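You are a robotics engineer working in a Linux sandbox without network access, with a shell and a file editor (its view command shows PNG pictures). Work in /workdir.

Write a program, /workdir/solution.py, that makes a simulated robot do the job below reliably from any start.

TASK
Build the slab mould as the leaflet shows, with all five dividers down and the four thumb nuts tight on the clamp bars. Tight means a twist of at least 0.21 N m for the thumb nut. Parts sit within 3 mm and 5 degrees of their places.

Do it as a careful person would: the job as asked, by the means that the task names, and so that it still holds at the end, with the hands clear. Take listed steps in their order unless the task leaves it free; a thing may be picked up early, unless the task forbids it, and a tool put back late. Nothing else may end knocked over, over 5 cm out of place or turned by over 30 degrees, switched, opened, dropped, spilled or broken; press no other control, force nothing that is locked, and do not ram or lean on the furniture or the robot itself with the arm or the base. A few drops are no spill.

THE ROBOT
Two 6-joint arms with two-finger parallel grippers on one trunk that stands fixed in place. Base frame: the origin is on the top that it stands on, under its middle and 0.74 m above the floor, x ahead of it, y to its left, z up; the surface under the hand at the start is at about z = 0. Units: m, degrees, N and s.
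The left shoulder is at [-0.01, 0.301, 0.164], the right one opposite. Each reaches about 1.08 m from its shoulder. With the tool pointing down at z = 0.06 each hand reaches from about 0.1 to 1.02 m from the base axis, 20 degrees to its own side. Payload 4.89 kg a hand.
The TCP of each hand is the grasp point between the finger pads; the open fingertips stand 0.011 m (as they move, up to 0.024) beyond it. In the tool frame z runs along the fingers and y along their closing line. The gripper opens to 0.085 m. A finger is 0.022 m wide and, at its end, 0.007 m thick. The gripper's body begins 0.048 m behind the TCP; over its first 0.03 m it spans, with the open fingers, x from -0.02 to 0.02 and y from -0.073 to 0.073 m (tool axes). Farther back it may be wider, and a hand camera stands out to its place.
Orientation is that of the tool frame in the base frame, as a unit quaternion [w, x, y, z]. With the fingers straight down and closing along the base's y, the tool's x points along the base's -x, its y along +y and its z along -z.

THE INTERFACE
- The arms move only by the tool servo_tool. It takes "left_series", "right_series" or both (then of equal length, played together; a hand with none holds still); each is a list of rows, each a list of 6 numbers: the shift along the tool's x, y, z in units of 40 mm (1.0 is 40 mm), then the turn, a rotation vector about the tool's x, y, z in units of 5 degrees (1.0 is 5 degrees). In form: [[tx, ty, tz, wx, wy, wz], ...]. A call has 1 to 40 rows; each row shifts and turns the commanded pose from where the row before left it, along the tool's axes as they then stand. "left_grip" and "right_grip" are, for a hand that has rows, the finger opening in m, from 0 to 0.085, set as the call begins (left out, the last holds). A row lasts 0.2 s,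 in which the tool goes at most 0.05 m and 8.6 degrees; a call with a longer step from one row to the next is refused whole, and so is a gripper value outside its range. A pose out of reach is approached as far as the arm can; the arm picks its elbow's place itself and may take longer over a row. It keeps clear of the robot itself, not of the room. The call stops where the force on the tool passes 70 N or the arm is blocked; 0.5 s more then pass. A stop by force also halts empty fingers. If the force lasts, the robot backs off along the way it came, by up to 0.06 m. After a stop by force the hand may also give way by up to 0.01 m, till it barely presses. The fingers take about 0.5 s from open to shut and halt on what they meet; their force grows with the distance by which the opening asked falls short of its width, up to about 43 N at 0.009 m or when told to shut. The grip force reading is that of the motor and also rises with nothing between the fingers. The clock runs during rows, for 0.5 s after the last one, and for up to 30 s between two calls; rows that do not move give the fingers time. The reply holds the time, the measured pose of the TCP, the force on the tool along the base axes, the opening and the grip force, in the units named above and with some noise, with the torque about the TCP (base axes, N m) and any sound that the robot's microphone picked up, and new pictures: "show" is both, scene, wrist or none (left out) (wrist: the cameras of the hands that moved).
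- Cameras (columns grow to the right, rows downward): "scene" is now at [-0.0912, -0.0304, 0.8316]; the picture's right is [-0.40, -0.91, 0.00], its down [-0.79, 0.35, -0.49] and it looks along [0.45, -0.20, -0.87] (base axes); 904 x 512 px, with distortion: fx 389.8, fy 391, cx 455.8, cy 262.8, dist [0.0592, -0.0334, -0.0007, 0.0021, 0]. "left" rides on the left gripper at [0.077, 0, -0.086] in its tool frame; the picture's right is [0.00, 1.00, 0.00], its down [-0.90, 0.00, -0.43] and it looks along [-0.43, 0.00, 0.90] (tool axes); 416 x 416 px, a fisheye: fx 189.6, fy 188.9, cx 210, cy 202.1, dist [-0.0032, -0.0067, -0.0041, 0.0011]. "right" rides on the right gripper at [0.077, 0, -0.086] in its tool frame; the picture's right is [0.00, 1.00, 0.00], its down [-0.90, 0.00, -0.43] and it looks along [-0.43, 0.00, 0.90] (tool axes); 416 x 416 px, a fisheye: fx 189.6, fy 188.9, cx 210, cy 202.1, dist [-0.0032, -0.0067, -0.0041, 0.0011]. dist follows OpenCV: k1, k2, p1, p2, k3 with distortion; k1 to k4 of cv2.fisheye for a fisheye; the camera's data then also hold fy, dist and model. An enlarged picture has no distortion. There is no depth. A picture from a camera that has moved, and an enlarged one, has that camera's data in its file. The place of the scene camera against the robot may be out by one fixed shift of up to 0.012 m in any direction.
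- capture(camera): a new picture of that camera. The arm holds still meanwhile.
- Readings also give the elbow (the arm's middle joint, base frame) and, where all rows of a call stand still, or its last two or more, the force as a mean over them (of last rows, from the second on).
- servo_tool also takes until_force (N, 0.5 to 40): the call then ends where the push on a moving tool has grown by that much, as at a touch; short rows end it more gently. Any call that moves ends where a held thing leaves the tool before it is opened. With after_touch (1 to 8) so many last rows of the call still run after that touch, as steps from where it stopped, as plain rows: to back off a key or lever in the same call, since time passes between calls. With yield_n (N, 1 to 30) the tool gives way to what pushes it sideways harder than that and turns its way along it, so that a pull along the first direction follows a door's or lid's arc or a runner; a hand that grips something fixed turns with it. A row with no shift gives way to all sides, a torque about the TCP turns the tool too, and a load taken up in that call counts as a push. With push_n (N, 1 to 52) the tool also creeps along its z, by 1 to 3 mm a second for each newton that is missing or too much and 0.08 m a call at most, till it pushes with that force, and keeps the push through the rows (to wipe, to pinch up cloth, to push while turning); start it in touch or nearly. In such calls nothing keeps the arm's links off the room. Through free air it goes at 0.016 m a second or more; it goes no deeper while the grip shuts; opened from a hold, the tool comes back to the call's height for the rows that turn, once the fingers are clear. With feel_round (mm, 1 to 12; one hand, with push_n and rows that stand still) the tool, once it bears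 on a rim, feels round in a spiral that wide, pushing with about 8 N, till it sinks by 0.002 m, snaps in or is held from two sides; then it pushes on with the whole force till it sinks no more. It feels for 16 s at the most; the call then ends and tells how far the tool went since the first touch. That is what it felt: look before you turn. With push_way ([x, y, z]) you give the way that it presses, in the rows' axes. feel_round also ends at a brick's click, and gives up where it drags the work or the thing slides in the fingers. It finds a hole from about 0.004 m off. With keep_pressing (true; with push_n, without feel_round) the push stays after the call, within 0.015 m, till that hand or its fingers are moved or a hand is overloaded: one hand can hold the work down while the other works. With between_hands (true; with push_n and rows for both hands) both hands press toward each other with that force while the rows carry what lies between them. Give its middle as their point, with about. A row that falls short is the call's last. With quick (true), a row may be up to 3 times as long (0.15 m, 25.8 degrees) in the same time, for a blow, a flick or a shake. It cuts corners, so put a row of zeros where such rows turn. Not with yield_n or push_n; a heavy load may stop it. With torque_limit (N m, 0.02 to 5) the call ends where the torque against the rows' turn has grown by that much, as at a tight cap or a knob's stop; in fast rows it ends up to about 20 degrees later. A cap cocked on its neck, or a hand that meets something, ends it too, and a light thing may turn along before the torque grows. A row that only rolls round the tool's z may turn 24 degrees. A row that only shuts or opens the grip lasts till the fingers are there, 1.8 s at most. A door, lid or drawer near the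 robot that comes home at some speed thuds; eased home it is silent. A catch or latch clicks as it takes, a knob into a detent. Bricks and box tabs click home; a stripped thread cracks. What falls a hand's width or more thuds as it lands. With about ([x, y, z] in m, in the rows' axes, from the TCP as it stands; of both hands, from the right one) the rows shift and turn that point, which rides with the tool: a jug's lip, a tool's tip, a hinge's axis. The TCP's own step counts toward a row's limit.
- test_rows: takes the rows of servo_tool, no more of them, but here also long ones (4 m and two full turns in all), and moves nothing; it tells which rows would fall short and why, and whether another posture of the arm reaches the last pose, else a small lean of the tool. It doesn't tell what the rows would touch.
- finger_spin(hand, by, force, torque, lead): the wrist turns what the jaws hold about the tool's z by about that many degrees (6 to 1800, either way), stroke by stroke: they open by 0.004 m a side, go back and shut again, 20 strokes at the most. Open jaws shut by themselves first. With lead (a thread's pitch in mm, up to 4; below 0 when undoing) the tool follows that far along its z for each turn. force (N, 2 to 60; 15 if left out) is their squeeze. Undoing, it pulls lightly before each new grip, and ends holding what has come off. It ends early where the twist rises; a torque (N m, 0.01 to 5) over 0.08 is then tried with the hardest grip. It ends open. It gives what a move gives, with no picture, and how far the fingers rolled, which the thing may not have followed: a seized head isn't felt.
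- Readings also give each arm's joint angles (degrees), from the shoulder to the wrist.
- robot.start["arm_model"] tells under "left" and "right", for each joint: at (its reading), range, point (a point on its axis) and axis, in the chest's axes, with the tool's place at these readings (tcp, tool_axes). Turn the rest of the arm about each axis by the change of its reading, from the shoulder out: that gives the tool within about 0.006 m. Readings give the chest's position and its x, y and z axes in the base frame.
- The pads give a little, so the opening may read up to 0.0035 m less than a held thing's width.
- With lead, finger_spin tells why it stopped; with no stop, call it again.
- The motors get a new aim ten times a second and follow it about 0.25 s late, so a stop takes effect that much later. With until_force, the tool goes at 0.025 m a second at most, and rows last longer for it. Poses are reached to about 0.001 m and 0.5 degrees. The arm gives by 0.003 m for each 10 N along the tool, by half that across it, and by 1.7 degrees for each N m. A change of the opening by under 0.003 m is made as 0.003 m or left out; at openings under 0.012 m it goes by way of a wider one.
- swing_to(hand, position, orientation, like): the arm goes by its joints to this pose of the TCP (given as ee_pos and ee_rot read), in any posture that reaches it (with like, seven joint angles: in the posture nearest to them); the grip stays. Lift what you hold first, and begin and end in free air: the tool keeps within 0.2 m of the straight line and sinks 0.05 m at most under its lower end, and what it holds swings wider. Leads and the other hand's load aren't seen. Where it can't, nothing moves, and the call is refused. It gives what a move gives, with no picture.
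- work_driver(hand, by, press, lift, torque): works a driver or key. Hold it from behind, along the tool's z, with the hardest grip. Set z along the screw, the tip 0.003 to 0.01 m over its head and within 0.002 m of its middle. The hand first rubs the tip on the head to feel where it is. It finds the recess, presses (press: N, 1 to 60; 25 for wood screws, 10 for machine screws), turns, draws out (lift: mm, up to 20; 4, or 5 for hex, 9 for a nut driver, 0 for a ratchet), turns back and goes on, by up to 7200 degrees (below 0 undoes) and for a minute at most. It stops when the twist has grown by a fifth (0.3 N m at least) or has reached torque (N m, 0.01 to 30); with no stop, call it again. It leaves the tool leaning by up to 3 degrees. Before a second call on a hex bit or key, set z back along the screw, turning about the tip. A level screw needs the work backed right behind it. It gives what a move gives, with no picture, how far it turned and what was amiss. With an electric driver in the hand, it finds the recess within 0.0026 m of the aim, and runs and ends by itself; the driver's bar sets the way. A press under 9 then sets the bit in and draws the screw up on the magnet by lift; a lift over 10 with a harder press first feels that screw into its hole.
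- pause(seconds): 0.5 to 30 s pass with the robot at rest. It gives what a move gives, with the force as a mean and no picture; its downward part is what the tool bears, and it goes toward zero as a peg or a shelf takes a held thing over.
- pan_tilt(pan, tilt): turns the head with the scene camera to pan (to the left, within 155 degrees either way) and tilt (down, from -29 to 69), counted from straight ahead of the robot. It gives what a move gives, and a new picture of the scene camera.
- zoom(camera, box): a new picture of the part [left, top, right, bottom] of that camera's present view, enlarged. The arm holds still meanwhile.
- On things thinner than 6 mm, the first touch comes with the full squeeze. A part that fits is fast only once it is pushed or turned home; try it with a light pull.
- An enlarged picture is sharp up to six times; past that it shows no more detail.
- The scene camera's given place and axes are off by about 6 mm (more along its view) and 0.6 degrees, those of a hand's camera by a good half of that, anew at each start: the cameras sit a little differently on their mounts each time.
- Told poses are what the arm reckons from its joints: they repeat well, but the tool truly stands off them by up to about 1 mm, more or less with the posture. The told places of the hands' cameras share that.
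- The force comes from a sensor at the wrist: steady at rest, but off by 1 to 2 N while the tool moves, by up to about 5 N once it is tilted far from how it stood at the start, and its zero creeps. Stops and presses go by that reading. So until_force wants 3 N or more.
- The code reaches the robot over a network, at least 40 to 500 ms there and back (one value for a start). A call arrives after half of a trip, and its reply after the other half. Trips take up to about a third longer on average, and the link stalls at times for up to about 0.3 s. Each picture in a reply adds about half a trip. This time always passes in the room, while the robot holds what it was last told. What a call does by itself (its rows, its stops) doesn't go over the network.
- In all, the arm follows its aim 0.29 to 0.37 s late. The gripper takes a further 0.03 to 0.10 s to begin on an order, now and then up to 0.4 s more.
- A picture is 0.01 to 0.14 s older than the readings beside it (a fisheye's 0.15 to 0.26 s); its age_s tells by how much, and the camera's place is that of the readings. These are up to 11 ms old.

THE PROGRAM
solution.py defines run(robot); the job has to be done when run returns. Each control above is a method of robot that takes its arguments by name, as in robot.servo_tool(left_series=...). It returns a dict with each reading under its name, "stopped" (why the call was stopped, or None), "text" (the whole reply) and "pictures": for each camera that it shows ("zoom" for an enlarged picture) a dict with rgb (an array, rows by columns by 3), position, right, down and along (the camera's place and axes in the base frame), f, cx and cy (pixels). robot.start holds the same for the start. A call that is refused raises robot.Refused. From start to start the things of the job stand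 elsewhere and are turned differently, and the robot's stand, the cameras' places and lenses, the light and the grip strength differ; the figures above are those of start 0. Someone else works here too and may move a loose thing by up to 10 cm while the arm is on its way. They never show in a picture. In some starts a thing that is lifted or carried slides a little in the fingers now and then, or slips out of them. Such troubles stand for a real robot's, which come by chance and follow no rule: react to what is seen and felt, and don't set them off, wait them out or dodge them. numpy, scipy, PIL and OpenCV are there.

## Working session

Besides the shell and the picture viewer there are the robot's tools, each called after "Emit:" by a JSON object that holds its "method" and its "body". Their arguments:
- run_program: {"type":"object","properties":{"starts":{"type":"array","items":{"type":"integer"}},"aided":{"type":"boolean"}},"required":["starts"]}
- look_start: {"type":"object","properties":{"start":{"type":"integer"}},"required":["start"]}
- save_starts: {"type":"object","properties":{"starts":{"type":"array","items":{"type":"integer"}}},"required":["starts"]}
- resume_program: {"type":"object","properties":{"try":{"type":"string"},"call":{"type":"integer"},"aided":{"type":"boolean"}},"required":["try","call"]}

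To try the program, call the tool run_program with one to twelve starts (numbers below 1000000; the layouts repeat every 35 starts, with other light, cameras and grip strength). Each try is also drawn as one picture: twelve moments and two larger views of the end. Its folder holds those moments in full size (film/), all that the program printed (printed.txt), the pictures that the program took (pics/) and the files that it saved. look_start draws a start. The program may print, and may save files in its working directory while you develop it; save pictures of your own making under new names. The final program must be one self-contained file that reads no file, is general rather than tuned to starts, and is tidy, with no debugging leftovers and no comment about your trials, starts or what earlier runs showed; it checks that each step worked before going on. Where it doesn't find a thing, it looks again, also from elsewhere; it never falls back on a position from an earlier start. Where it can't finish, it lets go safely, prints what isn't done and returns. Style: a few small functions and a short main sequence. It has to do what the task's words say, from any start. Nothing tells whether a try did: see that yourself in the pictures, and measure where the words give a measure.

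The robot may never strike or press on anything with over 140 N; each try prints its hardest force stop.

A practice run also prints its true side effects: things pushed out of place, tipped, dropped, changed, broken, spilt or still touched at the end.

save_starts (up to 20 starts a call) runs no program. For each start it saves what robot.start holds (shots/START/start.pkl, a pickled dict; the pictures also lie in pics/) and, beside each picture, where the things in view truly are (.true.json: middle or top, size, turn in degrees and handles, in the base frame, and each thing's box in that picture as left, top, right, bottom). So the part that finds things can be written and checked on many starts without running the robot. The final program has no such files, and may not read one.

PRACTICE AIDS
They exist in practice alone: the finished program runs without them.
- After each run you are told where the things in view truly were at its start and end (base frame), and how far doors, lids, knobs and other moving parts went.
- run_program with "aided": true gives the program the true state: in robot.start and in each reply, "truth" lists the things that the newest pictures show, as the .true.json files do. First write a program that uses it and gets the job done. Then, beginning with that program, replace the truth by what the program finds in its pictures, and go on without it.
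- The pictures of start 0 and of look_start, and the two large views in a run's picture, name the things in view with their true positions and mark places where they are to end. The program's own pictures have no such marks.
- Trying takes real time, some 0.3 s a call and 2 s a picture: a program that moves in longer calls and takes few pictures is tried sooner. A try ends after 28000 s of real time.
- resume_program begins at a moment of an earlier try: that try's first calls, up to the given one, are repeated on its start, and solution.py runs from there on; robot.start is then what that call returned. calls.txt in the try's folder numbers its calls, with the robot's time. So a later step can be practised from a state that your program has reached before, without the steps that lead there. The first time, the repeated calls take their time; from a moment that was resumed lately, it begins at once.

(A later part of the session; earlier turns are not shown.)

```bash
cd /workdir && cat src/25_find.py src/30_arm.py
```

```text
# ---------------------------------------------------------------- finding things in a picture

CELL, CELLS = 2 * MM, 210


def slid(plan, x, y):
    """The plan's values at an offset (m) from each cell."""
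    return cv2.warpAffine(plan, np.float32([[1, 0, -x / CELL], [0, 1, -y / CELL]]), plan.shape[::-1])


def peaks(score, count, least, apart):
    score = score.copy()
    for _ in range(count):
        _, best, _, (column, row) = cv2.minMaxLoc(score)
        if best < least:
            return
        cv2.circle(score, (column, row), round(apart / CELL), 0, -1)
        yield best, pose((column - CELLS) * CELL, (row - CELLS) * CELL)


def match_outline(view, tint, centre, sides, yaws, least=.55):
    """Places (score, pose) near centre, best first, where a level outline has the tint inside and not outside. A side
    of the outline is (x, y, inward axis, inward sign, length, weight)."""
    plan, found = view.from_above(view.tints[tint], centre, CELL, CELLS), []
    for yaw in yaws:
        turned = cv2.warpAffine(plan, cv2.getRotationMatrix2D((CELLS, CELLS), float(yaw), 1), plan.shape,
                                borderValue=np.nan)
        steps = [np.clip(cv2.patchNaNs(np.roll(turned, -2, 1 - k) - np.roll(turned, 2, 1 - k), 0), -1, 1) for k in (0, 1)]
        lines = {(k, length): cv2.blur(steps[k], (1, round(length / CELL))[::1 - 2 * k])
                 for k, length in {(side[2], side[4]) for side in sides}}
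        score = sum(sign * weight * slid(lines[k, length], x, y) for x, y, k, sign, length, weight in sides)
        found += [(s, centre @ pose(yaw=yaw) @ T) for s, T in peaks(cv2.blur(score, (3, 3)), 4, least, .016)]
    kept = []
    for s, T in sorted(found, key=lambda f: -f[0]):
        if all((abs((inv(K) @ T)[:2, 3]) > [.06, .018]).any() for _, K in kept):
            kept.append((s, T))
    return kept


def match_discs(view, centre):
    """Places (score, pose) of dark discs as wide as a nut."""
    plan = view.from_above(view.tints["dark"], centre, CELL, CELLS)
    rim = [np.clip(np.nan_to_num(slid(plan, *way * .0095) - slid(plan, *way * .021)), -1, 1)
           for way in ring(0, 0, 0, 1000)[:, 2, :2]]
    score = np.sort(rim, 0)[:9].mean(0) * (plan > .8)
    return [(s, centre @ T) for s, T in peaks(cv2.blur(score, (3, 3)), 8, .3, .025)]


def locate(view, kind, T, boxes=(), doubt=.008):
    """A standing part's pose near T, with its grooves on the side where they show, and how well it is borne out."""
    turn = 0 if kind is NUT else min(4., np.degrees(doubt / kind.length * 1.5))
    spread = dict(x=.01, y=.01, yaw=turn + .01)
    fits = [fit([view], kind.edges, T @ pose(yaw=flip), spread, boxes, dict(x=doubt * 1.3, y=doubt, yaw=turn))
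            for flip in ((0, 180) if kind in (SIDE, END) else (0,))]
    return max(fits, key=lambda f: f[1])


def spot(view, kind, boxes=(), foot=None):
    """Standing parts of a kind that the picture shows, as (trust, pose)."""
    foot, eye = kind.foot if foot is None else foot, view.told[:3, 3]
    if kind is NUT:
        matches = match_discs(view, pose(.38, eye[1], foot + .6 * kind.height))
    else:
        x, y = kind.length / 2, max(kind.width / 2, .004)
        sides = [side for s in (-1, 1) for side in ((0, -s * y, 1, s, kind.length, .35), (-s * x, 0, 0, s, kind.width, .15))]
        matches = match_outline(view, kind.tint, pose(.38, eye[1], foot + kind.height), sides, np.arange(-90, 90, 2.5))
    found = []
    for score, T in [m for m in matches if not hidden(eye, m[1][None, :3, 3], boxes)[0]][:6]:
        T, share = locate(view, kind, raised(T, foot - T[2, 3]), boxes, .002 if kind is NUT else .008)
        steepness = (eye[2] - foot) / norm(eye - T[:3, 3])
        found.append((score * share * steepness ** .5, T))
    return found


def sightings(views, kind, boxes=(), foot=None):
    """Poses at which the pictures show a part of the kind, the surest first. A second picture adds to the trust."""
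    groups = []
    for trust, T in sorted((found for view in views for found in spot(view, kind, boxes, foot)), key=lambda f: -f[0]):
        for first, trusts in groups:
            if gap(first, T)[0] < .015:
                trusts.append(trust)
                break
        else:
            groups.append((T, [trust]))
    return [T for T, trusts in sorted(groups, key=lambda g: -g[1][0] - .3 * sum(g[1][1:2])) if trusts[0] > .45]


def find_room(views, base):
    """Boxes for the leaflet that stands behind the base and for the walls at the table's far and right edges."""
    def best(x, y, sides, yaws, likely):
        found = [(score, T) for view in views
                 for score, T in match_outline(view, "pale", pose(x, view.told[1, 3] + y), sides, yaws, .7) if likely(T)]
        return [T for _, T in sorted(found, key=lambda f: -f[0])[:1]]

    front = [(0, 0, 0, 1, .42, .6), (.016, -.2125, 1, 1, .03, .2), (.016, .2125, 1, -1, .03, .2)]
    leaflet = best(.5, 0, front, np.arange(-12, 13), lambda T: .1 < (T - base)[0, 3] and gap(T, base)[0] < .36)
    far = best(.6, 0, [(0, 0, 0, 1, .25, 1)], [0], lambda T: T[0, 3] > .64)
    right = best(.35, -.3, [(0, 0, 1, -1, .5, 1)], [0], lambda T: (T - base)[1, 3] < -.4)
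    leaves = [(pose(.075, 0, .13, pitch=30), .15), (pose(.17, 0, .13, pitch=-8.7), .132)]
    return ([(T @ leaf, np.array([.004, .218, half])) for T in leaflet for leaf, half in leaves]
            + [(pose(T[0, 3] + .5), np.array([.53, 2, 2])) for T in far]
            + [(pose(0, T[1, 3] - .5), np.array([2, .495, 2])) for T in right])


# ---------------------------------------------------------------- driving an arm

TOOL = np.diag([-1., 1., -1., 1.])


class Trouble(Exception):
    """A step did not go as it should."""


class NoWay(Trouble):
    """An arm cannot get where it is needed."""


def between(A, B, step=.048, turn=8.3):
    """Poses along the straight way from A to B, B included."""
    spin = Rotation.from_matrix(A[:3, :3].T @ B[:3, :3]).as_rotvec()
    count = int(max(1, np.ceil(gap(A, B)[0] / step), np.ceil(np.degrees(norm(spin)) / turn)))
    return [frame(A[:3, :3] @ Rotation.from_rotvec(spin * s).as_matrix(), A[:3, 3] + (B - A)[:3, 3] * s)
            for s in np.arange(1, count + 1) / count]


class Arm:
    """One arm with its gripper and camera. aim is the commanded pose of the hand, pose the measured one."""

    def __init__(self, robot, side, readings):
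        self.robot, self.side, self.readings, self.other = robot, side, readings, None
        self.linkage = Linkage(np.add(readings["arm_model"][side]["point"][0], readings["chest position"]))
        self.aim = self.pose
        self.bracket = inv(self.pose) @ camera_pose(readings["pictures"][side])
        self.mount = np.eye(4)    # where the camera truly is, from where it is told to be
        self.held, self.hold = None, None    # the part in the fingers and its pose in the hand's frame

    def reading(self, name):
        return np.array(self.readings[f"{self.side}_{name}"], float)

    @property
    def pose(self):
        w, x, y, z = self.reading("ee_rot")
        return frame(Rotation.from_quat([x, y, z, w]).as_matrix(), self.reading("ee_pos")) @ TOOL

    @property
    def opening(self):
        return float(np.clip(self.reading("gripper_width"), 0, .085))

    @property
    def load(self):
        return carried(self.hold, part_balls(self.held.kind)) if self.held else NO_LOAD

    def body(self):
        return np.r_[self.linkage.balls([self.pose], self.opening)[0][0], self.linkage.column]

    def rows(self, poses):
        steps = [TOOL @ inv(A) @ B @ TOOL for A, B in zip([self.aim, *poses], poses)]
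        return [[*map(float, S[:3, 3] / .04), *map(float, Rotation.from_matrix(S[:3, :3]).as_rotvec(degrees=True) / 5)]
                for S in steps]

    def follow(self, poses, grip=None, **options):
        """Send the hand through the poses. Returns why it stopped early, or None."""
        if grip is not None:
            options[f"{self.side}_grip"] = float(min(grip, .085))
        for i in range(0, len(poses), 40):
            start, end = self.aim, poses[i:i + 40][-1]
            reply = self.robot.servo_tool(**{f"{self.side}_series": self.rows(poses[i:i + 40])}, **options)
            self.readings.update(reply)
            stop = reply["stopped"] or ("out of reach" if "out of reach" in reply["text"] else None)
            if stop and "row's line" in stop:
                way = (end - start)[:3, 3]
                self.aim = pose(*way * (way @ (self.pose - end)[:3, 3]) / (way @ way + 1e-12)) @ end
            else:
                self.aim = self.pose if stop or "push_n" in options else end
            if stop:
                return stop
        return None

    def move(self, *goals, rest=0, **options):
        poses = [T for A, B in zip([self.aim, *goals], goals) for T in between(A, B)]
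        return self.follow(poses + poses[-1:] * rest, **options)

    def grip(self, opening):
        self.follow([self.aim], grip=opening)

    def look(self):
        """A picture taken with the hand at rest."""
        self.follow([self.aim], show="wrist")
        view = View(self.readings["pictures"][self.side], self)
        shift, turn = gap(view.hand, self.aim)
        if shift > 1.5 * MM or turn > .6:
            self.aim = view.hand
        return view

    def zoom(self, view, point, half=35):
        u, v = np.clip(view.project(point), half, np.array(view.rgb.shape[1::-1]) - half).astype(int).tolist()
        reply = self.robot.zoom(camera=self.side, box=[u - half, v - half, u + half, v + half])
        return View(reply["pictures"]["zoom"], self)
```

```bash
cd /workdir && cat src/35_bench.py src/40_plan.py
```

```text
# ---------------------------------------------------------------- what is known of the table

VOXEL, GRID_CORNER, GRID_SHAPE = .01, np.array([-.1, -1.1, .005]), (90, 200, 30)


def clutter_distance(views, boxes):
    """For each voxel over the table, how far it is from coloured things other than the boxes."""
    index = np.indices(GRID_SHAPE[:2] + (14,)).reshape(3, -1).T
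    for view in views:
        index = index[view.sample(view.tints["coloured"], GRID_CORNER + index * VOXEL) != 0]
    points, votes = GRID_CORNER + index * VOXEL, 0
    for view in views:
        eye = view.camera[:3, 3]
        known = hidden(eye, 2 * points - eye, [(T, half + .012) for T, half in boxes])
        votes = votes + (view.sample(view.tints["coloured"], points) == 1) * ~known
    free = np.ones(GRID_SHAPE, bool)
    free[tuple(index[votes >= 3].T)] = free[-1, -1, 0] = False
    return distance_transform_edt(free) * VOXEL


class Bench:
    """The arms, the base, the parts, the walls and whatever else is in the way."""

    def __init__(self, robot):
        self.readings = dict(robot.start)
        left, right = self.arms = [Arm(robot, side, self.readings) for side in ("left", "right")]
        left.other, right.other = right, left
        self.base, self.parts, self.room, self.clutter = None, [], [], np.ones(GRID_SHAPE)
        self.rack = {}       # for each divider, the piece of the rack that it stood in
        self.bumps = []      # boxes for unseen things that the fingers have met
        self.mistakes = []   # places where a closer look showed no part
        self.rounds = itertools.count()

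    def loose(self, kind=None):
        return [part for part in self.parts if part.seat is None and kind in (None, part.kind)]

    def built(self, kind=None):
        return [part for part in self.parts if part.seat is not None and kind in (None, part.kind)]

    def open_slots(self, kind):
        return [slot for slot in range(kind.count) if slot not in [part.slot for part in self.built(kind)]]

    def move_base(self, T):
        self.base.pose = T
        for part in self.built():
            part.pose = T @ part.seat

    def put(self, part, T):
        part.pose = T
        if part.kind.foot:
            self.rack[part] = T @ pose(z=.012 - part.kind.foot), np.array([.05, .0165, .012])

    def surroundings(self, *but):
        """Boxes of everything but the mould, held parts and the parts named."""
        but = [*but, *(arm.held for arm in self.arms)]
        return [part.box for part in self.loose() if part not in but] + self.room + [*self.rack.values()]

    def boxes(self, *but):
        if not self.base:
            return []
        studs = [(self.base.pose @ pose(x, y, STUD_TOP / 2), np.array([.004, .004, STUD_TOP / 2])) for x, y, _ in STUDS]
        return self.surroundings(*but) + studs + [part.box for part in [self.base] + self.built() if part not in but]

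    def overlap(self, balls, boxes):
        """How deep balls cut into the boxes or into the clutter, for each pose."""
        index = np.clip(np.round((balls[..., :3] - GRID_CORNER) / VOXEL).astype(int), 0, np.array(GRID_SHAPE) - 1)
        clutter = balls[..., 3] + VOXEL - self.clutter[tuple(np.moveaxis(index, -1, 0))]
        return np.maximum(box_overlap(balls, boxes + self.bumps) + MM, clutter.max(-1))

    def vacant(self, kind, T, *but):
        """Whether a part could stand there, with all else where it is."""
        return box_overlap(carried([T], part_balls(kind) * [1, 1, 1, 0]), [
            (S, half + .004) for S, half in self.room + [p.box for p in [self.base] + self.parts if p not in but]])[0] < 0

    def take_stock(self, views):
        """Find all loose parts anew."""
        self.parts = self.built() + [arm.held for arm in self.arms if arm.held]
        self.bumps, self.rack = [], {part: box for part, box in self.rack.items() if part in self.parts}
        for kind in (SIDE, LONG, CROSS, BAR, END, NUT):
            found = sightings(views, kind, self.boxes() if kind is NUT else self.room)
            for T in sorted(found, key=lambda T: sum(gap(T, wrong)[0] < .02 for wrong in self.mistakes)):
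                if sum(part.kind is kind for part in self.parts) < kind.count and self.vacant(kind, T):
                    self.parts.append(Part(kind, T))
                    self.put(self.parts[-1], T)
        self.clutter = clutter_distance(views, self.boxes())

    def confirm(self, view, part, doubt=.006):
        """Measure a loose part where it is thought to be. Returns whether it is there."""
        T, share = locate(view, part.kind, part.pose, self.boxes(part), doubt)
        if share > .8:
            self.put(part, T)
        return share > .8

    def track(self, view, part):
        """Find a loose part that may have been moved. Returns whether it was found."""
        found = [T for trust, T in spot(view, part.kind, self.room)
                 if trust > .6 and gap(T, part.pose)[0] < .16
                 and all(gap(T, other.pose)[0] > .012 for other in self.parts if other is not part)
                 and self.vacant(part.kind, T, *self.loose())]
        if found:
            T = min(found, key=lambda T: gap(T, part.pose)[0])
            turned = part.kind not in (SIDE, END) and gap(T, part.pose)[1] > 90
            self.put(part, T @ pose(yaw=180 * turned))
        return bool(found) and self.confirm(view, part, .002)

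    def refresh(self, view, target):
        """Bring a part and its neighbours up to date from a close picture. Returns whether the part is there."""
        for part in self.loose():
            points = apply(part.pose, part.kind.edges[:, 2])
            if part is not target and gap(part.pose, view.told)[0] < .27 and view.sees(points, self.boxes(part)).mean() > .7:
                self.confirm(view, part) or self.track(view, part)
        return self.track(view, target)

    def measure_mould(self, view, boxes=(), doubt=0.):
        """Measure where the mould stands, then each board on it. Returns the share of its edges that is borne out."""
        edges = np.concatenate([BASE.edges] + [apply(part.seat, part.kind.edges) for part in self.built()])
        T, share = fit([view], edges, self.base.pose, dict(x=.005, y=.005, z=.0005, yaw=2), self.boxes() + list(boxes),
                       dict(x=doubt, y=doubt, yaw=300 * doubt) if doubt else None)
        if share > .7:
            self.move_base(T)
            for part in self.built(SIDE) + self.built(END) + self.built(LONG):
                S, good = fit([view], part.kind.edges, part.pose, dict(x=.0005, y=.0005, yaw=.25),
                              self.boxes(part) + list(boxes), reaches=(2, 2))
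                if good > .7:
                    part.seat = inv(T) @ S
            self.move_base(raised(T, -T[2, 3]))
        return share

    def track_mould(self, view, boxes=()):
        """Find the mould, which may have been moved. Returns whether it was found."""
        before = self.base.pose
        if self.measure_mould(view, boxes) > .8 or self.measure_mould(view, boxes, .012) > .75:
            return True
        guesses = [T for _, T in spot(view, BASE)] + [
            T @ inv(part.seat) for part in self.built(SIDE) for _, T in spot(view, SIDE, foot=BASE.height)]
        for T in guesses:
            self.move_base(T @ pose(yaw=180 * (gap(T, before)[1] > 90)))
            if gap(T, before)[0] < .2 and self.measure_mould(view, boxes, .004) > .8:
                return True
        self.move_base(before)
        return False


# ---------------------------------------------------------------- ways through the air

TOO_RISKY = 3.    # a cost of 1 stands for touching, and each further 1 for a millimetre of overlap
CRUISE = .125     # the height at which a hand or its load passes over the things on the table
HIGH = .38        # the height of a hand that looks over the table or waits


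def price(depth, margin):
    return np.clip(1 + depth / margin, 0, 1) + np.maximum(depth, 0) / MM


def risk(bench, arm, hands, opening, load=NO_LOAD, part=None, margin=.005, others=None):
    """The cost of each pose of a hand. With a part named, that part and the load may touch things."""
    balls, own = arm.linkage.balls(hands, opening, load)
    others = arm.other.linkage.column if others is None else others
    things = bench.overlap(balls[:, len(load) if part else 0:], bench.boxes(part))
    return np.maximum(price(things, margin), price(3 * np.maximum(own, ball_overlap(balls, others) + .008), .075))


def around(arm, radius, bearing, z, yaw, pitch=0., roll=0.):
    """A hand's pose, given from the arm's column."""
    x, y, _ = arm.linkage.shoulder
    return pose(x + radius * np.cos(np.radians(bearing)), y + radius * np.sin(np.radians(bearing)), z, yaw, pitch, roll)


def polar(arm, T):
    """The arguments of around for a pose, with the yaw unwound as the wrist has it."""
    x, y, _ = T[:3, 3] - arm.linkage.shoulder
    _, pitch, roll = Rotation.from_matrix(T[:3, :3]).as_euler("ZYX", degrees=True)
    yaw = arm.linkage.heading(T) + arm.linkage.twist(T)
    return np.array([np.hypot(x, y), np.degrees(np.arctan2(y, x)), T[2, 3], yaw, pitch, roll])


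def ways(arm, start, goal, height):
    """Ways from start to goal, the plainest first: up, round the arm's column, down."""
    a, b = polar(arm, start), polar(arm, goal)
    for extra, radius, early in itertools.product((0, .08, .2, .35), (None, .36, .5, .28), (None, 1, 0)):
        stops = np.array([a, a, a, a, b, b, b, b])
        stops[1:7, 2] = np.maximum(stops[1:7, 2], height + extra)
        if radius:
            stops[2:6, 0] = radius
        if early is not None:
            stops[3:5, 3:] = (b if early else a)[3:]
        way = []
        for p, q in zip(stops, stops[1:]):
            out, turn, up = (q - p)[:3]
            count = int(np.ceil(max(norm([out, np.radians(turn) * max(p[0], q[0]), up]) / .047, norm((q - p)[3:]) / 8)))
            way += [around(arm, *p + (q - p) * (i + 1) / count) for i in range(count)]
        yield way or [goal]


def route(bench, arm, start, goal, opening, load=NO_LOAD, others=None):
    """The safest way from start to goal, as (cost, poses)."""
    hang = max([TIP] + [T[2, 3] - z + r - .005 for T in (start, goal) for *_, z, r in carried(T, load)])
    first, last = risk(bench, arm, [start, goal], opening, load, margin=.025, others=others)
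    best = np.inf, np.inf, None
    for way in ways(arm, start, goal, CRUISE + hang):
        dense = [T for A, B in zip([start, *way], way) for T in between(A, B, .025, 9)]
        costs = risk(bench, arm, dense, opening, load, margin=.025, others=others)
        score = costs.max() + .3 * costs.mean() + .004 * len(way)
        if score < best[0]:
            best = score, costs.max(), way
        if costs.max() < max(first, last, .2) + .1:
            break
    return max(last, best[1] - max(0, first - 1)), best[2]


def stand_aside(bench, arm, swept):
    """Move the idle arm out of the space (balls) that the other one needs."""
    swept = swept[np.unique(np.round(swept / .02), axis=0, return_index=True)[1]]
    spots = np.array([arm.aim] + [around(arm, radius, bearing, z, bearing - 20 * arm.linkage.sign)
                                  for radius in (.3, .42) for bearing in range(-100, 101, 10) for z in (HIGH, .62)])
    crowding = price(ball_overlap(arm.linkage.balls(spots, arm.opening, arm.load)[0], swept) + .008, .04)
    costs = crowding + risk(bench, arm, spots, arm.opening, arm.load, margin=.03) + norm(
        spots[:, :3, 3] - arm.aim[:3, 3], axis=1) / 2
    if crowding[0] < .2:
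        return
    for i in np.argsort(costs)[:30]:
        if i == 0:
            break
        cost, way = route(bench, arm, arm.aim, spots[i], arm.opening, arm.load, arm.other.body())
        if cost < TOO_RISKY:
            travel(arm, way)
            break


def travel(arm, way, **options):
    stop = arm.move(*way, **options)
    if stop:
        raise Trouble(f"the {arm.side} arm was stopped on its way ({stop})")


def go(bench, arm, goal, then=(), grip=None):
    """Take a hand to a pose in free air, with the other arm clear of that and of the poses that follow."""
    opening = max(arm.opening, grip or 0)
    cost, way = route(bench, arm, arm.aim, goal, opening, arm.load)
    if cost < TOO_RISKY:
        stand_aside(bench, arm.other, arm.linkage.balls([*way, *then], opening, arm.load)[0].reshape(-1, 4))
        cost, way = route(bench, arm, arm.aim, goal, opening, arm.load, arm.other.body())
    if cost >= TOO_RISKY:
        raise NoWay(f"the {arm.side} arm has no free way")
    travel(arm, way, grip=grip)


# ---------------------------------------------------------------- choosing grips

LOOK = .085    # how far above its grip a hand looks at a part
Grip = namedtuple("Grip", "cost arm part hand opening hold")    # hand: its pose in the part's frame; hold: the reverse
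Plan = namedtuple("Plan", "cost grip slot turn opening")


def holds(kind, wide):
    """Ways to hold a part, as (cost, pose of the hand in the part's frame); leaning ones only in a wide search."""
    if kind is NUT:
        return [(0, pose(z=TIP + .004))]
    offsets = [x for x in (0, .029, -.029, .056, -.056, .075, -.075) if abs(x) < (.3 + .05 * wide) * kind.length]
    return [(abs(x) / .05 + abs(pitch - 3) / 25, pose(x, 0, z, flip, pitch) @ pose(z=TIP - .008))
            for x in offsets for flip in (0, 180) for pitch in ((0, 12, -12, 24, -24, 36, -36) if wide else (0,))
            for z in [max(kind.height - .014, .0105) + abs(pitch) * .15 * MM]]


def site_costs(bench, arm, part, hands, lifts, load=None):
    """Cost and finger opening for each pose of a hand that takes or leaves a part and rises by the lifts."""
    hands, width = np.array(hands), part.kind.width
    openings = width + np.array([.014, .007] if width > .01 else [.014])
    low = np.array([risk(bench, arm, hands, opening, part=part) + .4 * i for i, opening in enumerate(openings)])
    above = [risk(bench, arm, raised(hands, lift), openings[-1], NO_LOAD if load is None else load, part) for lift in lifts]
    return np.max([low.min(0), *above], 0) + abs(arm.linkage.twist(hands)) / 400, openings[low.argmin(0)]


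def grips(bench, arm, part, options, wide):
    """The best grip on a part for each way to hold it."""
    spins = range(0, 360, 15) if part.kind is NUT else (0,)
    leans = [(abs(roll) / 8, spin, pose(z=.005 - TIP + abs(roll) * .25 * MM, roll=roll) @ pose(z=TIP - .005))
             for spin in spins for roll in ((0, 6, -6, 12, -12) if wide and part.kind in (BAR, NUT) else (0,))]
    hands = np.array([[pose(yaw=spin) @ G @ lean for _, spin, lean in leans] for _, G in options])
    costs, openings = [a.reshape(hands.shape[:2])
                       for a in site_costs(bench, arm, part, part.pose @ hands.reshape(-1, 4, 4), (.025, LOOK))]
    costs += np.add.outer([cost for cost, _ in options], [cost for cost, *_ in leans])
    return [Grip(costs[i, j], arm, part, hands[i, j], openings[i, j], inv(options[i][1]))
            for i, j in enumerate(costs.argmin(1))]


def lifting_cost(bench, grip, T):
    """The cost of moving a gripped part straight between a pose and the cruising height."""
    hands = [raised(T @ inv(grip.hold), lift) for lift in np.linspace(0, CRUISE - T[2, 3], 4)]
    load = carried(grip.hold, part_balls(grip.part.kind))
    return risk(bench, grip.arm, hands, grip.part.kind.width, load, grip.part).max()


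def plans(bench, arm, parts, slots, wide):
    """For each part and slot, the ways in which an arm can take the one to the other."""
    kind = parts[0].kind
    options = holds(kind, wide)
    turns = {SIDE: (0,), END: (0,), NUT: range(0, 360, 20)}.get(kind, (0, 180))
    takes = {part: grips(bench, arm, part, options, wide) for part in parts}
    for slot in slots:
        ends = [(i, turn) for i in range(len(options)) for turn in turns]
        seat = bench.base.pose @ SEATS[kind][slot]
        costs, openings = site_costs(bench, arm, Part(kind, seat),
                                     [seat @ pose(yaw=turn) @ options[i][1] for i, turn in ends], (.025, LOOK))
        for part, ((i, turn), cost, opening) in itertools.product(parts, zip(ends, costs, openings)):
            distance = gap(arm.aim, part.pose)[0] + gap(part.pose, seat)[0]
            yield Plan(takes[part][i].cost + cost + distance / 3, takes[part][i], slot, turn, opening)


def checked(bench, plan):
    """The plan with the cost of lifting and lowering the part added."""
    grip = plan.grip
    seat = bench.base.pose @ SEATS[grip.part.kind][plan.slot] @ pose(yaw=plan.turn)
    return plan._replace(cost=plan.cost + max(0, *[lifting_cost(bench, grip, T) - .5 for T in (grip.part.pose, seat)]))


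def best_plan(bench, parts, slots, arms):
    """The next part to build in, chosen so that the other parts of its kind can follow."""
    for wide in (False, True):
        best = {}
        for plan in sorted((plan for arm in arms for plan in plans(bench, arm, parts, slots, wide)), key=lambda p: p.cost):
            known = best.get((plan.grip.part, plan.slot))
            if not known or plan.cost < min(known.cost, 20):
                best[plan.grip.part, plan.slot] = min(checked(bench, plan), known or plan._replace(cost=np.inf),
                                                      key=lambda p: p.cost)
        table = [[min(best[part, slot].cost, 20 + best[part, slot].cost / 1e3) for slot in slots] for part in parts]
        chosen = [best[parts[i], slots[j]] for i, j in zip(*linear_sum_assignment(table))]
        if max(plan.cost for plan in chosen) < 2:
            break
    return min(chosen, key=lambda plan: plan.cost)
```

```bash
cd /workdir && cat src/45_look.py src/50_job.py dev/hook.py b.sh dev/ed.py
```

```text
# ---------------------------------------------------------------- looking round

def peek(bench, arm, goals):
    """A picture from the first of the poses that the hand can get to, as a list of one or none."""
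    for goal in goals:
        try:
            go(bench, arm, goal, grip=None if arm.held else .085)
            return [arm.look()]
        except NoWay:
            continue
    return []


def find_base_and_room(bench, views):
    if not bench.base:
        bench.base = next((Part(BASE, T) for T in sightings(views, BASE)), None)
    if bench.base and len(bench.room) < 4:
        bench.room = find_room(views, bench.base.pose)


def look_round(bench):
    """Pictures from high over the whole table, each round from slightly different places."""
    left, right = bench.arms
    shift, views = .15 * (next(bench.rounds) * .38 % 1), []
    for arm in bench.arms:
        views += peek(bench, arm, [pose(*arm.aim[:2, 3], HIGH)])
    for x, y in ((.32, 0), (.46, .15), (.32, .28), (.44, .42)):
        views += peek(bench, left, [pose(x + more, y - shift / 2, HIGH) for more in (0, .08)])
    find_base_and_room(bench, views)
    for x, y in ((.34, -.12), (.46, -.27), (.36, -.42), (.46, -.57), (.36, -.72), (.46, -.82)):
        if y + shift > (bench.base.pose[1, 3] if bench.base else 0) - .42:
            views += peek(bench, right, [pose(x + more, y + shift, HIGH) for more in (0, .08, -.08)])
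            find_base_and_room(bench, views)
    if not bench.base:
        raise Trouble("the base is not to be seen")
    return views


def calibrate(bench, arm):
    """Find how a hand's camera sits on its mount, from pictures of the base taken with the hand turned."""
    radius, bearing, *_ = polar(arm, bench.base.pose)
    views = []
    for twist, z, aside in ((-80, .2, .04), (0, .16, -.04), (80, .22, .02)):
        yaw = bearing + twist - 10 * arm.linkage.sign
        views += peek(bench, arm, [around(arm, np.clip(radius, .32 + more, .8 - more), bearing + swing, z + more, yaw)
                                   @ pose(.04, aside) for swing in (0, 20, -20) for more in (0, .06, .12)])
    if len(views) < 2 or not bench.track_mould(views[-1]):
        raise Trouble("the base is not where it was")
    mount, base = arm.mount, bench.base.pose
    looks = [(view, lambda x, camera=view.camera, edges=BASE.edges[view.sees(apply(base, BASE.edges[:, 2]), bench.boxes())]:
              apply(inv(camera @ pose(*x[:6])) @ base @ pose(x[6], x[7], 0, x[8]), edges)) for view in views]
    x, good = refine(looks, [.004] * 3 + [.4] * 3 + [.005, .005, 2], (12, 8, 5, 3, 2, 2))
    if good.mean() < .85:
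        raise Trouble("the pictures of the base do not agree")
    arm.mount = mount @ pose(*x[:6])
    bench.move_base(base @ pose(x[6], x[7], 0, x[8]))


# ---------------------------------------------------------------- taking and leaving parts

def inspect(bench, grip):
    """Look closely at a part from above its grip, and from higher up if it is not there."""
    arm, part, hand = grip.arm, grip.part, grip.part.pose @ grip.hand
    go(bench, arm, raised(hand, LOOK), then=[hand], grip=.06)
    if not (bench.refresh(arm.look(), part)
            or any(bench.refresh(view, part) for view in peek(bench, arm, [raised(hand, .22), raised(hand, .15)]))):
        bench.parts.remove(part)
        bench.mistakes.append(part.pose)
        raise Trouble(f"a {part.kind.name} is not where it was seen")


def take(bench, grip):
    """Grip a part from above and lift it clear."""
    arm, part, hand = grip.arm, grip.part, grip.part.pose @ grip.hand
    if gap(arm.aim, raised(hand, LOOK))[0] > .01 or gap(arm.aim, hand)[1] > 5:
        go(bench, arm, raised(hand, LOOK), then=[hand])
    travel(arm, [raised(hand, .04)], grip=grip.opening, rest=1)
    arm.move(hand, until_force=6)
    view = arm.look()
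    if (view.hand - hand)[2, 3] > .003:
        bench.bumps += [(view.hand @ pose(0, s * (grip.opening / 2 + .004), -TIP - .005), np.full(3, .005)) for s in (-1, 1)]
        raise Trouble(f"the fingers met something beside a {part.kind.name}")
    if not bench.confirm(view, part, .003) or gap(part.pose @ grip.hand, hand)[0] > .005:
        raise Trouble(f"a {part.kind.name} has moved")
    arm.grip(0)
    if not -.004 < arm.opening - part.kind.width < .002:
        arm.grip(grip.opening)
        raise Trouble(f"the fingers did not close on a {part.kind.name}")
    x, _, z = (inv(view.hand) @ part.pose)[:3, 3]
    arm.held, arm.hold = part, frame(grip.hold[:3, :3], (x, 0, z))
    arm.look()
    travel(arm, [raised(arm.aim, .045)])


def let_go(arm, opening):
    """Open the fingers and rise clear."""
    arm.grip(opening)
    arm.held = None
    travel(arm, [raised(arm.aim, .045)])


# ---------------------------------------------------------------- building parts in

def measure_hold(arm, view):
    """Measure how the part lies in the fingers."""
    kind = arm.held.kind
    spread = dict(x=.003, y=.0005, z=.001, yaw=.01 if kind is NUT else .3, pitch=.3)
    T, share = fit([view], kind.edges, view.hand @ arm.hold, spread, search=dict(x=.008))
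    if share < .6:
        raise Trouble(f"the {kind.name} is not in the fingers as it was")
    arm.held.pose, arm.hold = T, inv(view.hand) @ T


def target(bench, kind, seat):
    """A seat's pose, shifted as the boards that are to guide the part's ends are shifted."""
    T, guides = bench.base.pose @ seat, bench.built({END: SIDE, LONG: END, CROSS: SIDE}.get(kind, BASE))
    if not guides:
        return T
    ends = []
    for end in (seat @ pose(-kind.length / 2), seat @ pose(kind.length / 2)):
        guide = min(guides, key=lambda part: gap(part.seat, end)[0])
        ends.append((inv(T) @ guide.pose @ inv(SEATS[guide.kind][guide.slot]) @ end)[:2, 3])
    return T @ pose(*np.mean(ends, 0), yaw=np.degrees((ends[1] - ends[0])[1] / kind.length))


def nudge(arm, hand, goal):
    """The step, out of those that the motors can make, that brings the held part's ends nearest to their goal."""
    head = pose(*hand[:3, 3], arm.readings["head pan, tilt"][0])
    need = inv(head) @ goal @ inv(hand @ arm.hold) @ head
    steps = np.r_[need[:3, 3] / MM, 2 * Rotation.from_matrix(need[:3, :3]).as_euler("ZYX", degrees=True)]
    ends = [(s * arm.held.kind.length / 2, 0, 0) for s in (-1, 1)]
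    near = [np.zeros(6)] + [np.round(steps) + (x, y, 0, yaw, 0, 0) for x, y, yaw in itertools.product((-1, 0, 1), repeat=3)]
    moves = [head @ pose(*step[:3] * MM, *step[3:] / 2) @ inv(head) for step in near]
    misses = [norm((apply(move @ hand @ arm.hold, ends) - apply(goal, ends)) * [1, 1, .2], axis=1).max() for move in moves]
    return None if misses[0] < max(.6 * MM, min(misses) + .25 * MM) and abs(steps[4:]).max() < 1 else moves[np.argmin(misses[1:]) + 1]


def line_up(bench, arm, seat, height):
    """Look from beside the seat, then bring the held part's underside to a height right over it."""
    above = raised(seat, STUD_TOP + .012 - seat[2, 3])
    beside = min((above @ pose(y=y) for y in (-.04, .04)), key=lambda T: norm(T[:2, 3]))
    travel(arm, [bench.base.pose @ beside @ inv(arm.hold)])
    view = arm.look()
    measure_hold(arm, view)
    if not bench.track_mould(view, [arm.held.box]):
        raise Trouble("the mould is not where it was")
    goal = raised(target(bench, arm.held.kind, seat), height - seat[2, 3])
    for _ in range(3):
        move = nudge(arm, view.hand, goal)
        if move is None:
            return
        travel(arm, [move @ arm.aim])
        view = arm.look()
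        measure_hold(arm, view)


def lower_in(bench, arm, seat):
    """Lower the held part into its grooves or over its studs."""
    kind = arm.held.kind
    entry = STUD_TOP if kind in (SIDE, BAR) else RIM
    line_up(bench, arm, seat, entry + .005)
    for _ in range(5):
        arm.move(raised(arm.aim, -(arm.pose @ arm.hold - seat)[2, 3] - .004), until_force=7)
        if (arm.pose @ arm.hold - seat)[2, 3] < .0025:
            arm.look()
            return
        arm.look()
        arm.follow([arm.aim] * 3, push_n=12, feel_round=2)
    raise Trouble(f"a {kind.name} does not go down")


def screw_on(bench, arm, seat):
    """Set the held nut on its stud and spin it tight."""
    line_up(bench, arm, seat, STUD_TOP + .005)
    arm.move(raised(arm.aim, -.014), until_force=4)
    arm.follow([arm.aim] * 3, push_n=8, feel_round=3)
    for _ in range(9):
        arm.readings.update(arm.robot.finger_spin(hand=arm.side, by=1800, lead=1.25, torque=.3))
        arm.aim = arm.pose
        if arm.readings["stopped"]:
            break


def build_in(bench, plan):
    """Take a part to its seat and see that it sits there."""
    arm, part = plan.grip.arm, plan.grip.part
    seat = SEATS[part.kind][plan.slot] @ pose(yaw=plan.turn)
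    hand = bench.base.pose @ seat @ inv(arm.hold)
    go(bench, arm, raised(hand, CRUISE - seat[2, 3]), then=[hand])
    (screw_on if part.kind is NUT else lower_in)(bench, arm, seat)
    let_go(arm, plan.opening)
    part.slot, part.seat, part.pose = plan.slot, seat, bench.base.pose @ seat
    travel(arm, [raised(arm.aim, .04)], grip=.06)
    bench.track_mould(arm.look())


def add_part(bench, kind):
    """Build in the next part of a kind."""
    if not bench.loose(kind):
        bench.take_stock(look_round(bench))
    plan = best_plan(bench, bench.loose(kind), bench.open_slots(kind), bench.arms)
    inspect(bench, plan.grip)
    plan = best_plan(bench, [plan.grip.part], [plan.slot], [plan.grip.arm])
    if plan.cost > 2 * TOO_RISKY:
        raise NoWay(f"no grip on a {kind.name}")
    take(bench, plan.grip)
    build_in(bench, plan)


def get_ready(bench):
    views = look_round(bench)
    for arm in bench.arms[::-1]:
        calibrate(bench, arm)
    bench.room = find_room(views, bench.base.pose)
    bench.take_stock(views)


def run(robot):
    bench = Bench(robot)
    get_ready(bench)
    for kind in ORDER:
        while bench.open_slots(kind):
            add_part(bench, kind)


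# ======== dev wrapper
import sys as _sys, pickle as _pk, time as _time, traceback as _tb, os as _os
_G=globals()
_CFG=eval(open('/workdir/dev/cfg.txt').read())
class _Rec:
    def __init__(s,robot):
        s._r=robot; s.start=robot.start; s.Refused=robot.Refused; s.n=_CFG.get('call',0); s.last=robot.start
        s._f=open('rec.pkl','wb'); s._dump(('start',{'call':s.n},robot.start))
    def _dump(s,e):
        r=e[2]
        if isinstance(r,dict) and r.get('pictures'):
            r=dict(r); r['pictures']={k:dict(p,rgb=cv2.imencode('.png',p['rgb'],[cv2.IMWRITE_PNG_COMPRESSION,1])[1]) for k,p in r['pictures'].items()}
        _pk.dump((e[0],e[1],r),s._f); s._f.flush()
    def __getattr__(s,name):
        if name.startswith('__'): raise AttributeError(name)
        def call(**k):
            s.n+=1
            if (name in('capture','zoom') or 'show' in k) and _B: _save('v%d'%s.n)
            try: r=getattr(s._r,name)(**k)
            except s._r.Refused as e:
                s._dump((name,k,str(e))); print('   #',s.n,name,'REFUSED',e); raise
            s._dump((name,k,r)); _show(s.n,name,k,r); s.last=r
            return r
        return call
def _e6(T): return '[%.1f %.1f %.1f | %.1f %.1f %.1f]'%(*T[:3,3]*1e3,*Rotation.from_matrix(T[:3,:3]).as_euler('ZYX',degrees=True))
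def _show(n,name,k,r):
    x={a:b for a,b in r.items() if not a.startswith(('left_','right_','left joints','right joints','chest','head','stops so far','stopped in')) and a not in('text','stopped','time_s','truth','pictures')}
    if name in('capture','zoom','test_rows','pan_tilt'): print('   #',n,name,x or ''); return
    for side in ('left','right'):
        if side+'_series' in k or k.get('hand')==side:
            o=' '.join('%s=%s'%(a.replace(side+'_',''),round(b,4) if isinstance(b,float) else b) for a,b in k.items() if 'series' not in a and a not in('hand',)).replace('show=wrist','LOOK')
            w,a,b,c=r[side+'_ee_rot'];T=frame(Rotation.from_quat([a,b,c,w]).as_matrix(),r[side+'_ee_pos'])@TOOL
            print('   #',n,'t%.0f'%r['time_s'],side[0].upper(),len(k.get(side+'_series',[])),o,_e6(T),'F',*r.get(side+'_mean force',r[side+'_wrist_force']),'M',*r[side+'_moment'],'w%.1f'%(r[side+'_gripper_width']*1e3),('STOP '+r['stopped'].split('): ')[-1].split(';')[0][:70].replace('the force on the tool changed by as much as was asked','touch')) if r['stopped'] else '',('EXTRA '+str(x)) if x else '')
_B=[];_CK=[None]
class _P(_pk.Pickler):
    def persistent_id(s,o):
        if isinstance(o,_Rec): return 'robot'
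        if isinstance(o,Kind): return [k for k,v in _G.items() if v is o][0]
        if isinstance(o,type) and _G.get(o.__name__) is o: return o.__name__
        if isinstance(o,np.ndarray) and o.size>1e5 and not (s.full and o.shape==GRID_SHAPE): return 'big'
def _save(tag):
    import io
    f=io.BytesIO();p=_P(f);p.full=tag[0]=='c';p.dump(_B[0])
    if _CK[0] is None:_CK[0]=open('ck.pkl','wb')
    _pk.dump((tag,__import__('zlib').compress(f.getvalue(),1)),_CK[0]);_CK[0].flush()
def _load(run,tag,robot=None):
    import io,glob,zlib
    f=open(glob.glob(f'/workdir/runs/{run}*/ck.pkl')[0],'rb')
    while True:
        t,d=_pk.load(f)
        if t==tag: break
    u=_pk.Unpickler(io.BytesIO(zlib.decompress(d)));u.persistent_load=lambda n:robot if n=='robot' else np.ones(GRID_SHAPE) if n=='big' else _G[n]
    return u.load()
def _fmt(a):
    if isinstance(a,Kind): return a.name
    if isinstance(a,Part): return a.kind.name+_e6(a.pose)
    if isinstance(a,Arm): return a.side
    if isinstance(a,Plan): return 'plan %.1f slot%d turn%d %s'%(a.cost,a.slot,a.turn,_fmt(a.grip))
    if isinstance(a,Grip): return 'grip %.1f %s %s hand%s o%.0f'%(a.cost,a.arm.side,_fmt(a.part),_e6(a.hand),a.opening*1e3)
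    if isinstance(a,np.ndarray) and a.shape==(4,4): return _e6(a)
    if isinstance(a,(float,np.floating)): return '%.3f'%a
    if isinstance(a,(int,str,bool,np.bool_)): return str(a)
    return ''
def _trace(owner,name,before=None,after=None):
    if not (name in owner if isinstance(owner,dict) else hasattr(owner,name)): return
    f=owner[name] if isinstance(owner,dict) else getattr(owner,name)
    def g(*a,**k):
        if before: before(*a)
        r=f(*a,**k)
        if after: after(r,*a)
        return r
    owner.__setitem__(name,g) if isinstance(owner,dict) else setattr(owner,name,g)
def _say(name): return lambda *a:print('>',name,*[s for s in map(_fmt,a) if s])
class _Done(BaseException): pass
def _step(b,kind):
    n=b.arms[0].robot.n;print('=====',kind.name,'call',n,'t',b.readings['time_s'],'cpu %.0f'%_time.process_time());_save('c%d'%n)
    if _CFG.get('stop')==kind.name: raise _Done
def _stock(r,b,*a):
    print('  room',*[_e6(T) for T,_ in b.room]);print('  base',_e6(b.base.pose),'clutter',(b.clutter==0).sum())
    for k in ORDER: print('  stock',k.name,*[_e6(p.pose) for p in b.loose(k)])
def _install():
    for n in 'inspect take build_in calibrate look_round set_down slide make_room move_aside recover pass_over'.split(): _trace(_G,n,_say(n))
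    _trace(_G,'add_part',_step);_trace(Bench,'take_stock',None,_stock)
    _trace(_G,'calibrate',None,lambda r,b,a:print('  mount',_e6(a.mount),_e6(b.base.pose)))
    _trace(_G,'fit',None,lambda r,*a:_G.__setitem__('_share',r[1]))
    _trace(_G,'locate',None,lambda r,*a:_G.__setitem__('_share',r[1]))
    _trace(_G,'measure_hold',None,lambda r,a,*v:print('      hold',_e6(a.hold),'%.2f'%_share))
    _trace(_G,'nudge',lambda a,h,g:print('      err',_e6(inv(g)@h@a.hold)))
    _trace(Bench,'confirm',None,lambda r,b,v,p,*a:print('      confirm',_fmt(p),'%.2f'%_share))
    _trace(Bench,'measure_mould',None,lambda r,b,*a:print('      mould %.2f'%r,_e6(b.base.pose),*['%s%d(%.1f %.1f %.1f)'%(p.kind.name[0],p.slot,*(inv(SEATS[p.kind][p.slot])@p.seat)[:2,3]*1e3,wrap(yaw_of(inv(SEATS[p.kind][p.slot])@p.seat),180)) for p in b.built() if p.kind in(SIDE,END,LONG)]))
    _trace(Trouble,'__init__',lambda s,*a:print('!! TROUBLE',*a))
    if 'code' in _CFG: exec(open('/workdir/dev/'+_CFG['code']).read(),_G)
_run=run
def run(robot):
    out=_sys.stdout; _sys.stdout=open('o.txt','w',buffering=1)
    np.set_printoptions(precision=2,suppress=True,linewidth=200)
    R=_Rec(robot);_install();init=Bench.__init__
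    def make(b,robot):
        if 'call' in _CFG:
            b.__dict__.update(_load(_CFG['run'],_CFG.get('tag','c')+str(_CFG['call']),R).__dict__);_G['get_ready']=lambda b:None
        else: init(b,robot)
        _B.append(b)
    Bench.__init__=make
    try: _run(R)
    except _Done: pass
    except Exception: print(_tb.format_exc()); print(_tb.format_exc()[-300:],file=out)
    print('END t',R.last['time_s'],'cpu %.0f'%_time.process_time())
    _sys.stdout=out
#!/bin/sh
# usage: b.sh "dict(stop='thumb nut',run='017',call=12)"
cd /workdir; echo "${1:-dict()}" > dev/cfg.txt; cat src/*.py dev/hook.py > solution.py; cp solution.py dev/core.py; python3 -c "import solution" && rm -rf __pycache__
def sub(f,a,b):
    f=f if '/' in f else __import__('glob').glob(f'/workdir/src/{f}*')[0]
    s=open(f).read();assert s.count(a)==1,(s.count(a),a);open(f,'w').write(s.replace(a,b))
def cut(f,a,b,new):
    f=f if '/' in f else __import__('glob').glob(f'/workdir/src/{f}*')[0]
    s=open(f).read();assert s.count(a)==1,(s.count(a),a);i=s.index(a);j=s.index(b,i+1) if b else len(s);open(f,'w').write(s[:i]+new+s[j:])
```

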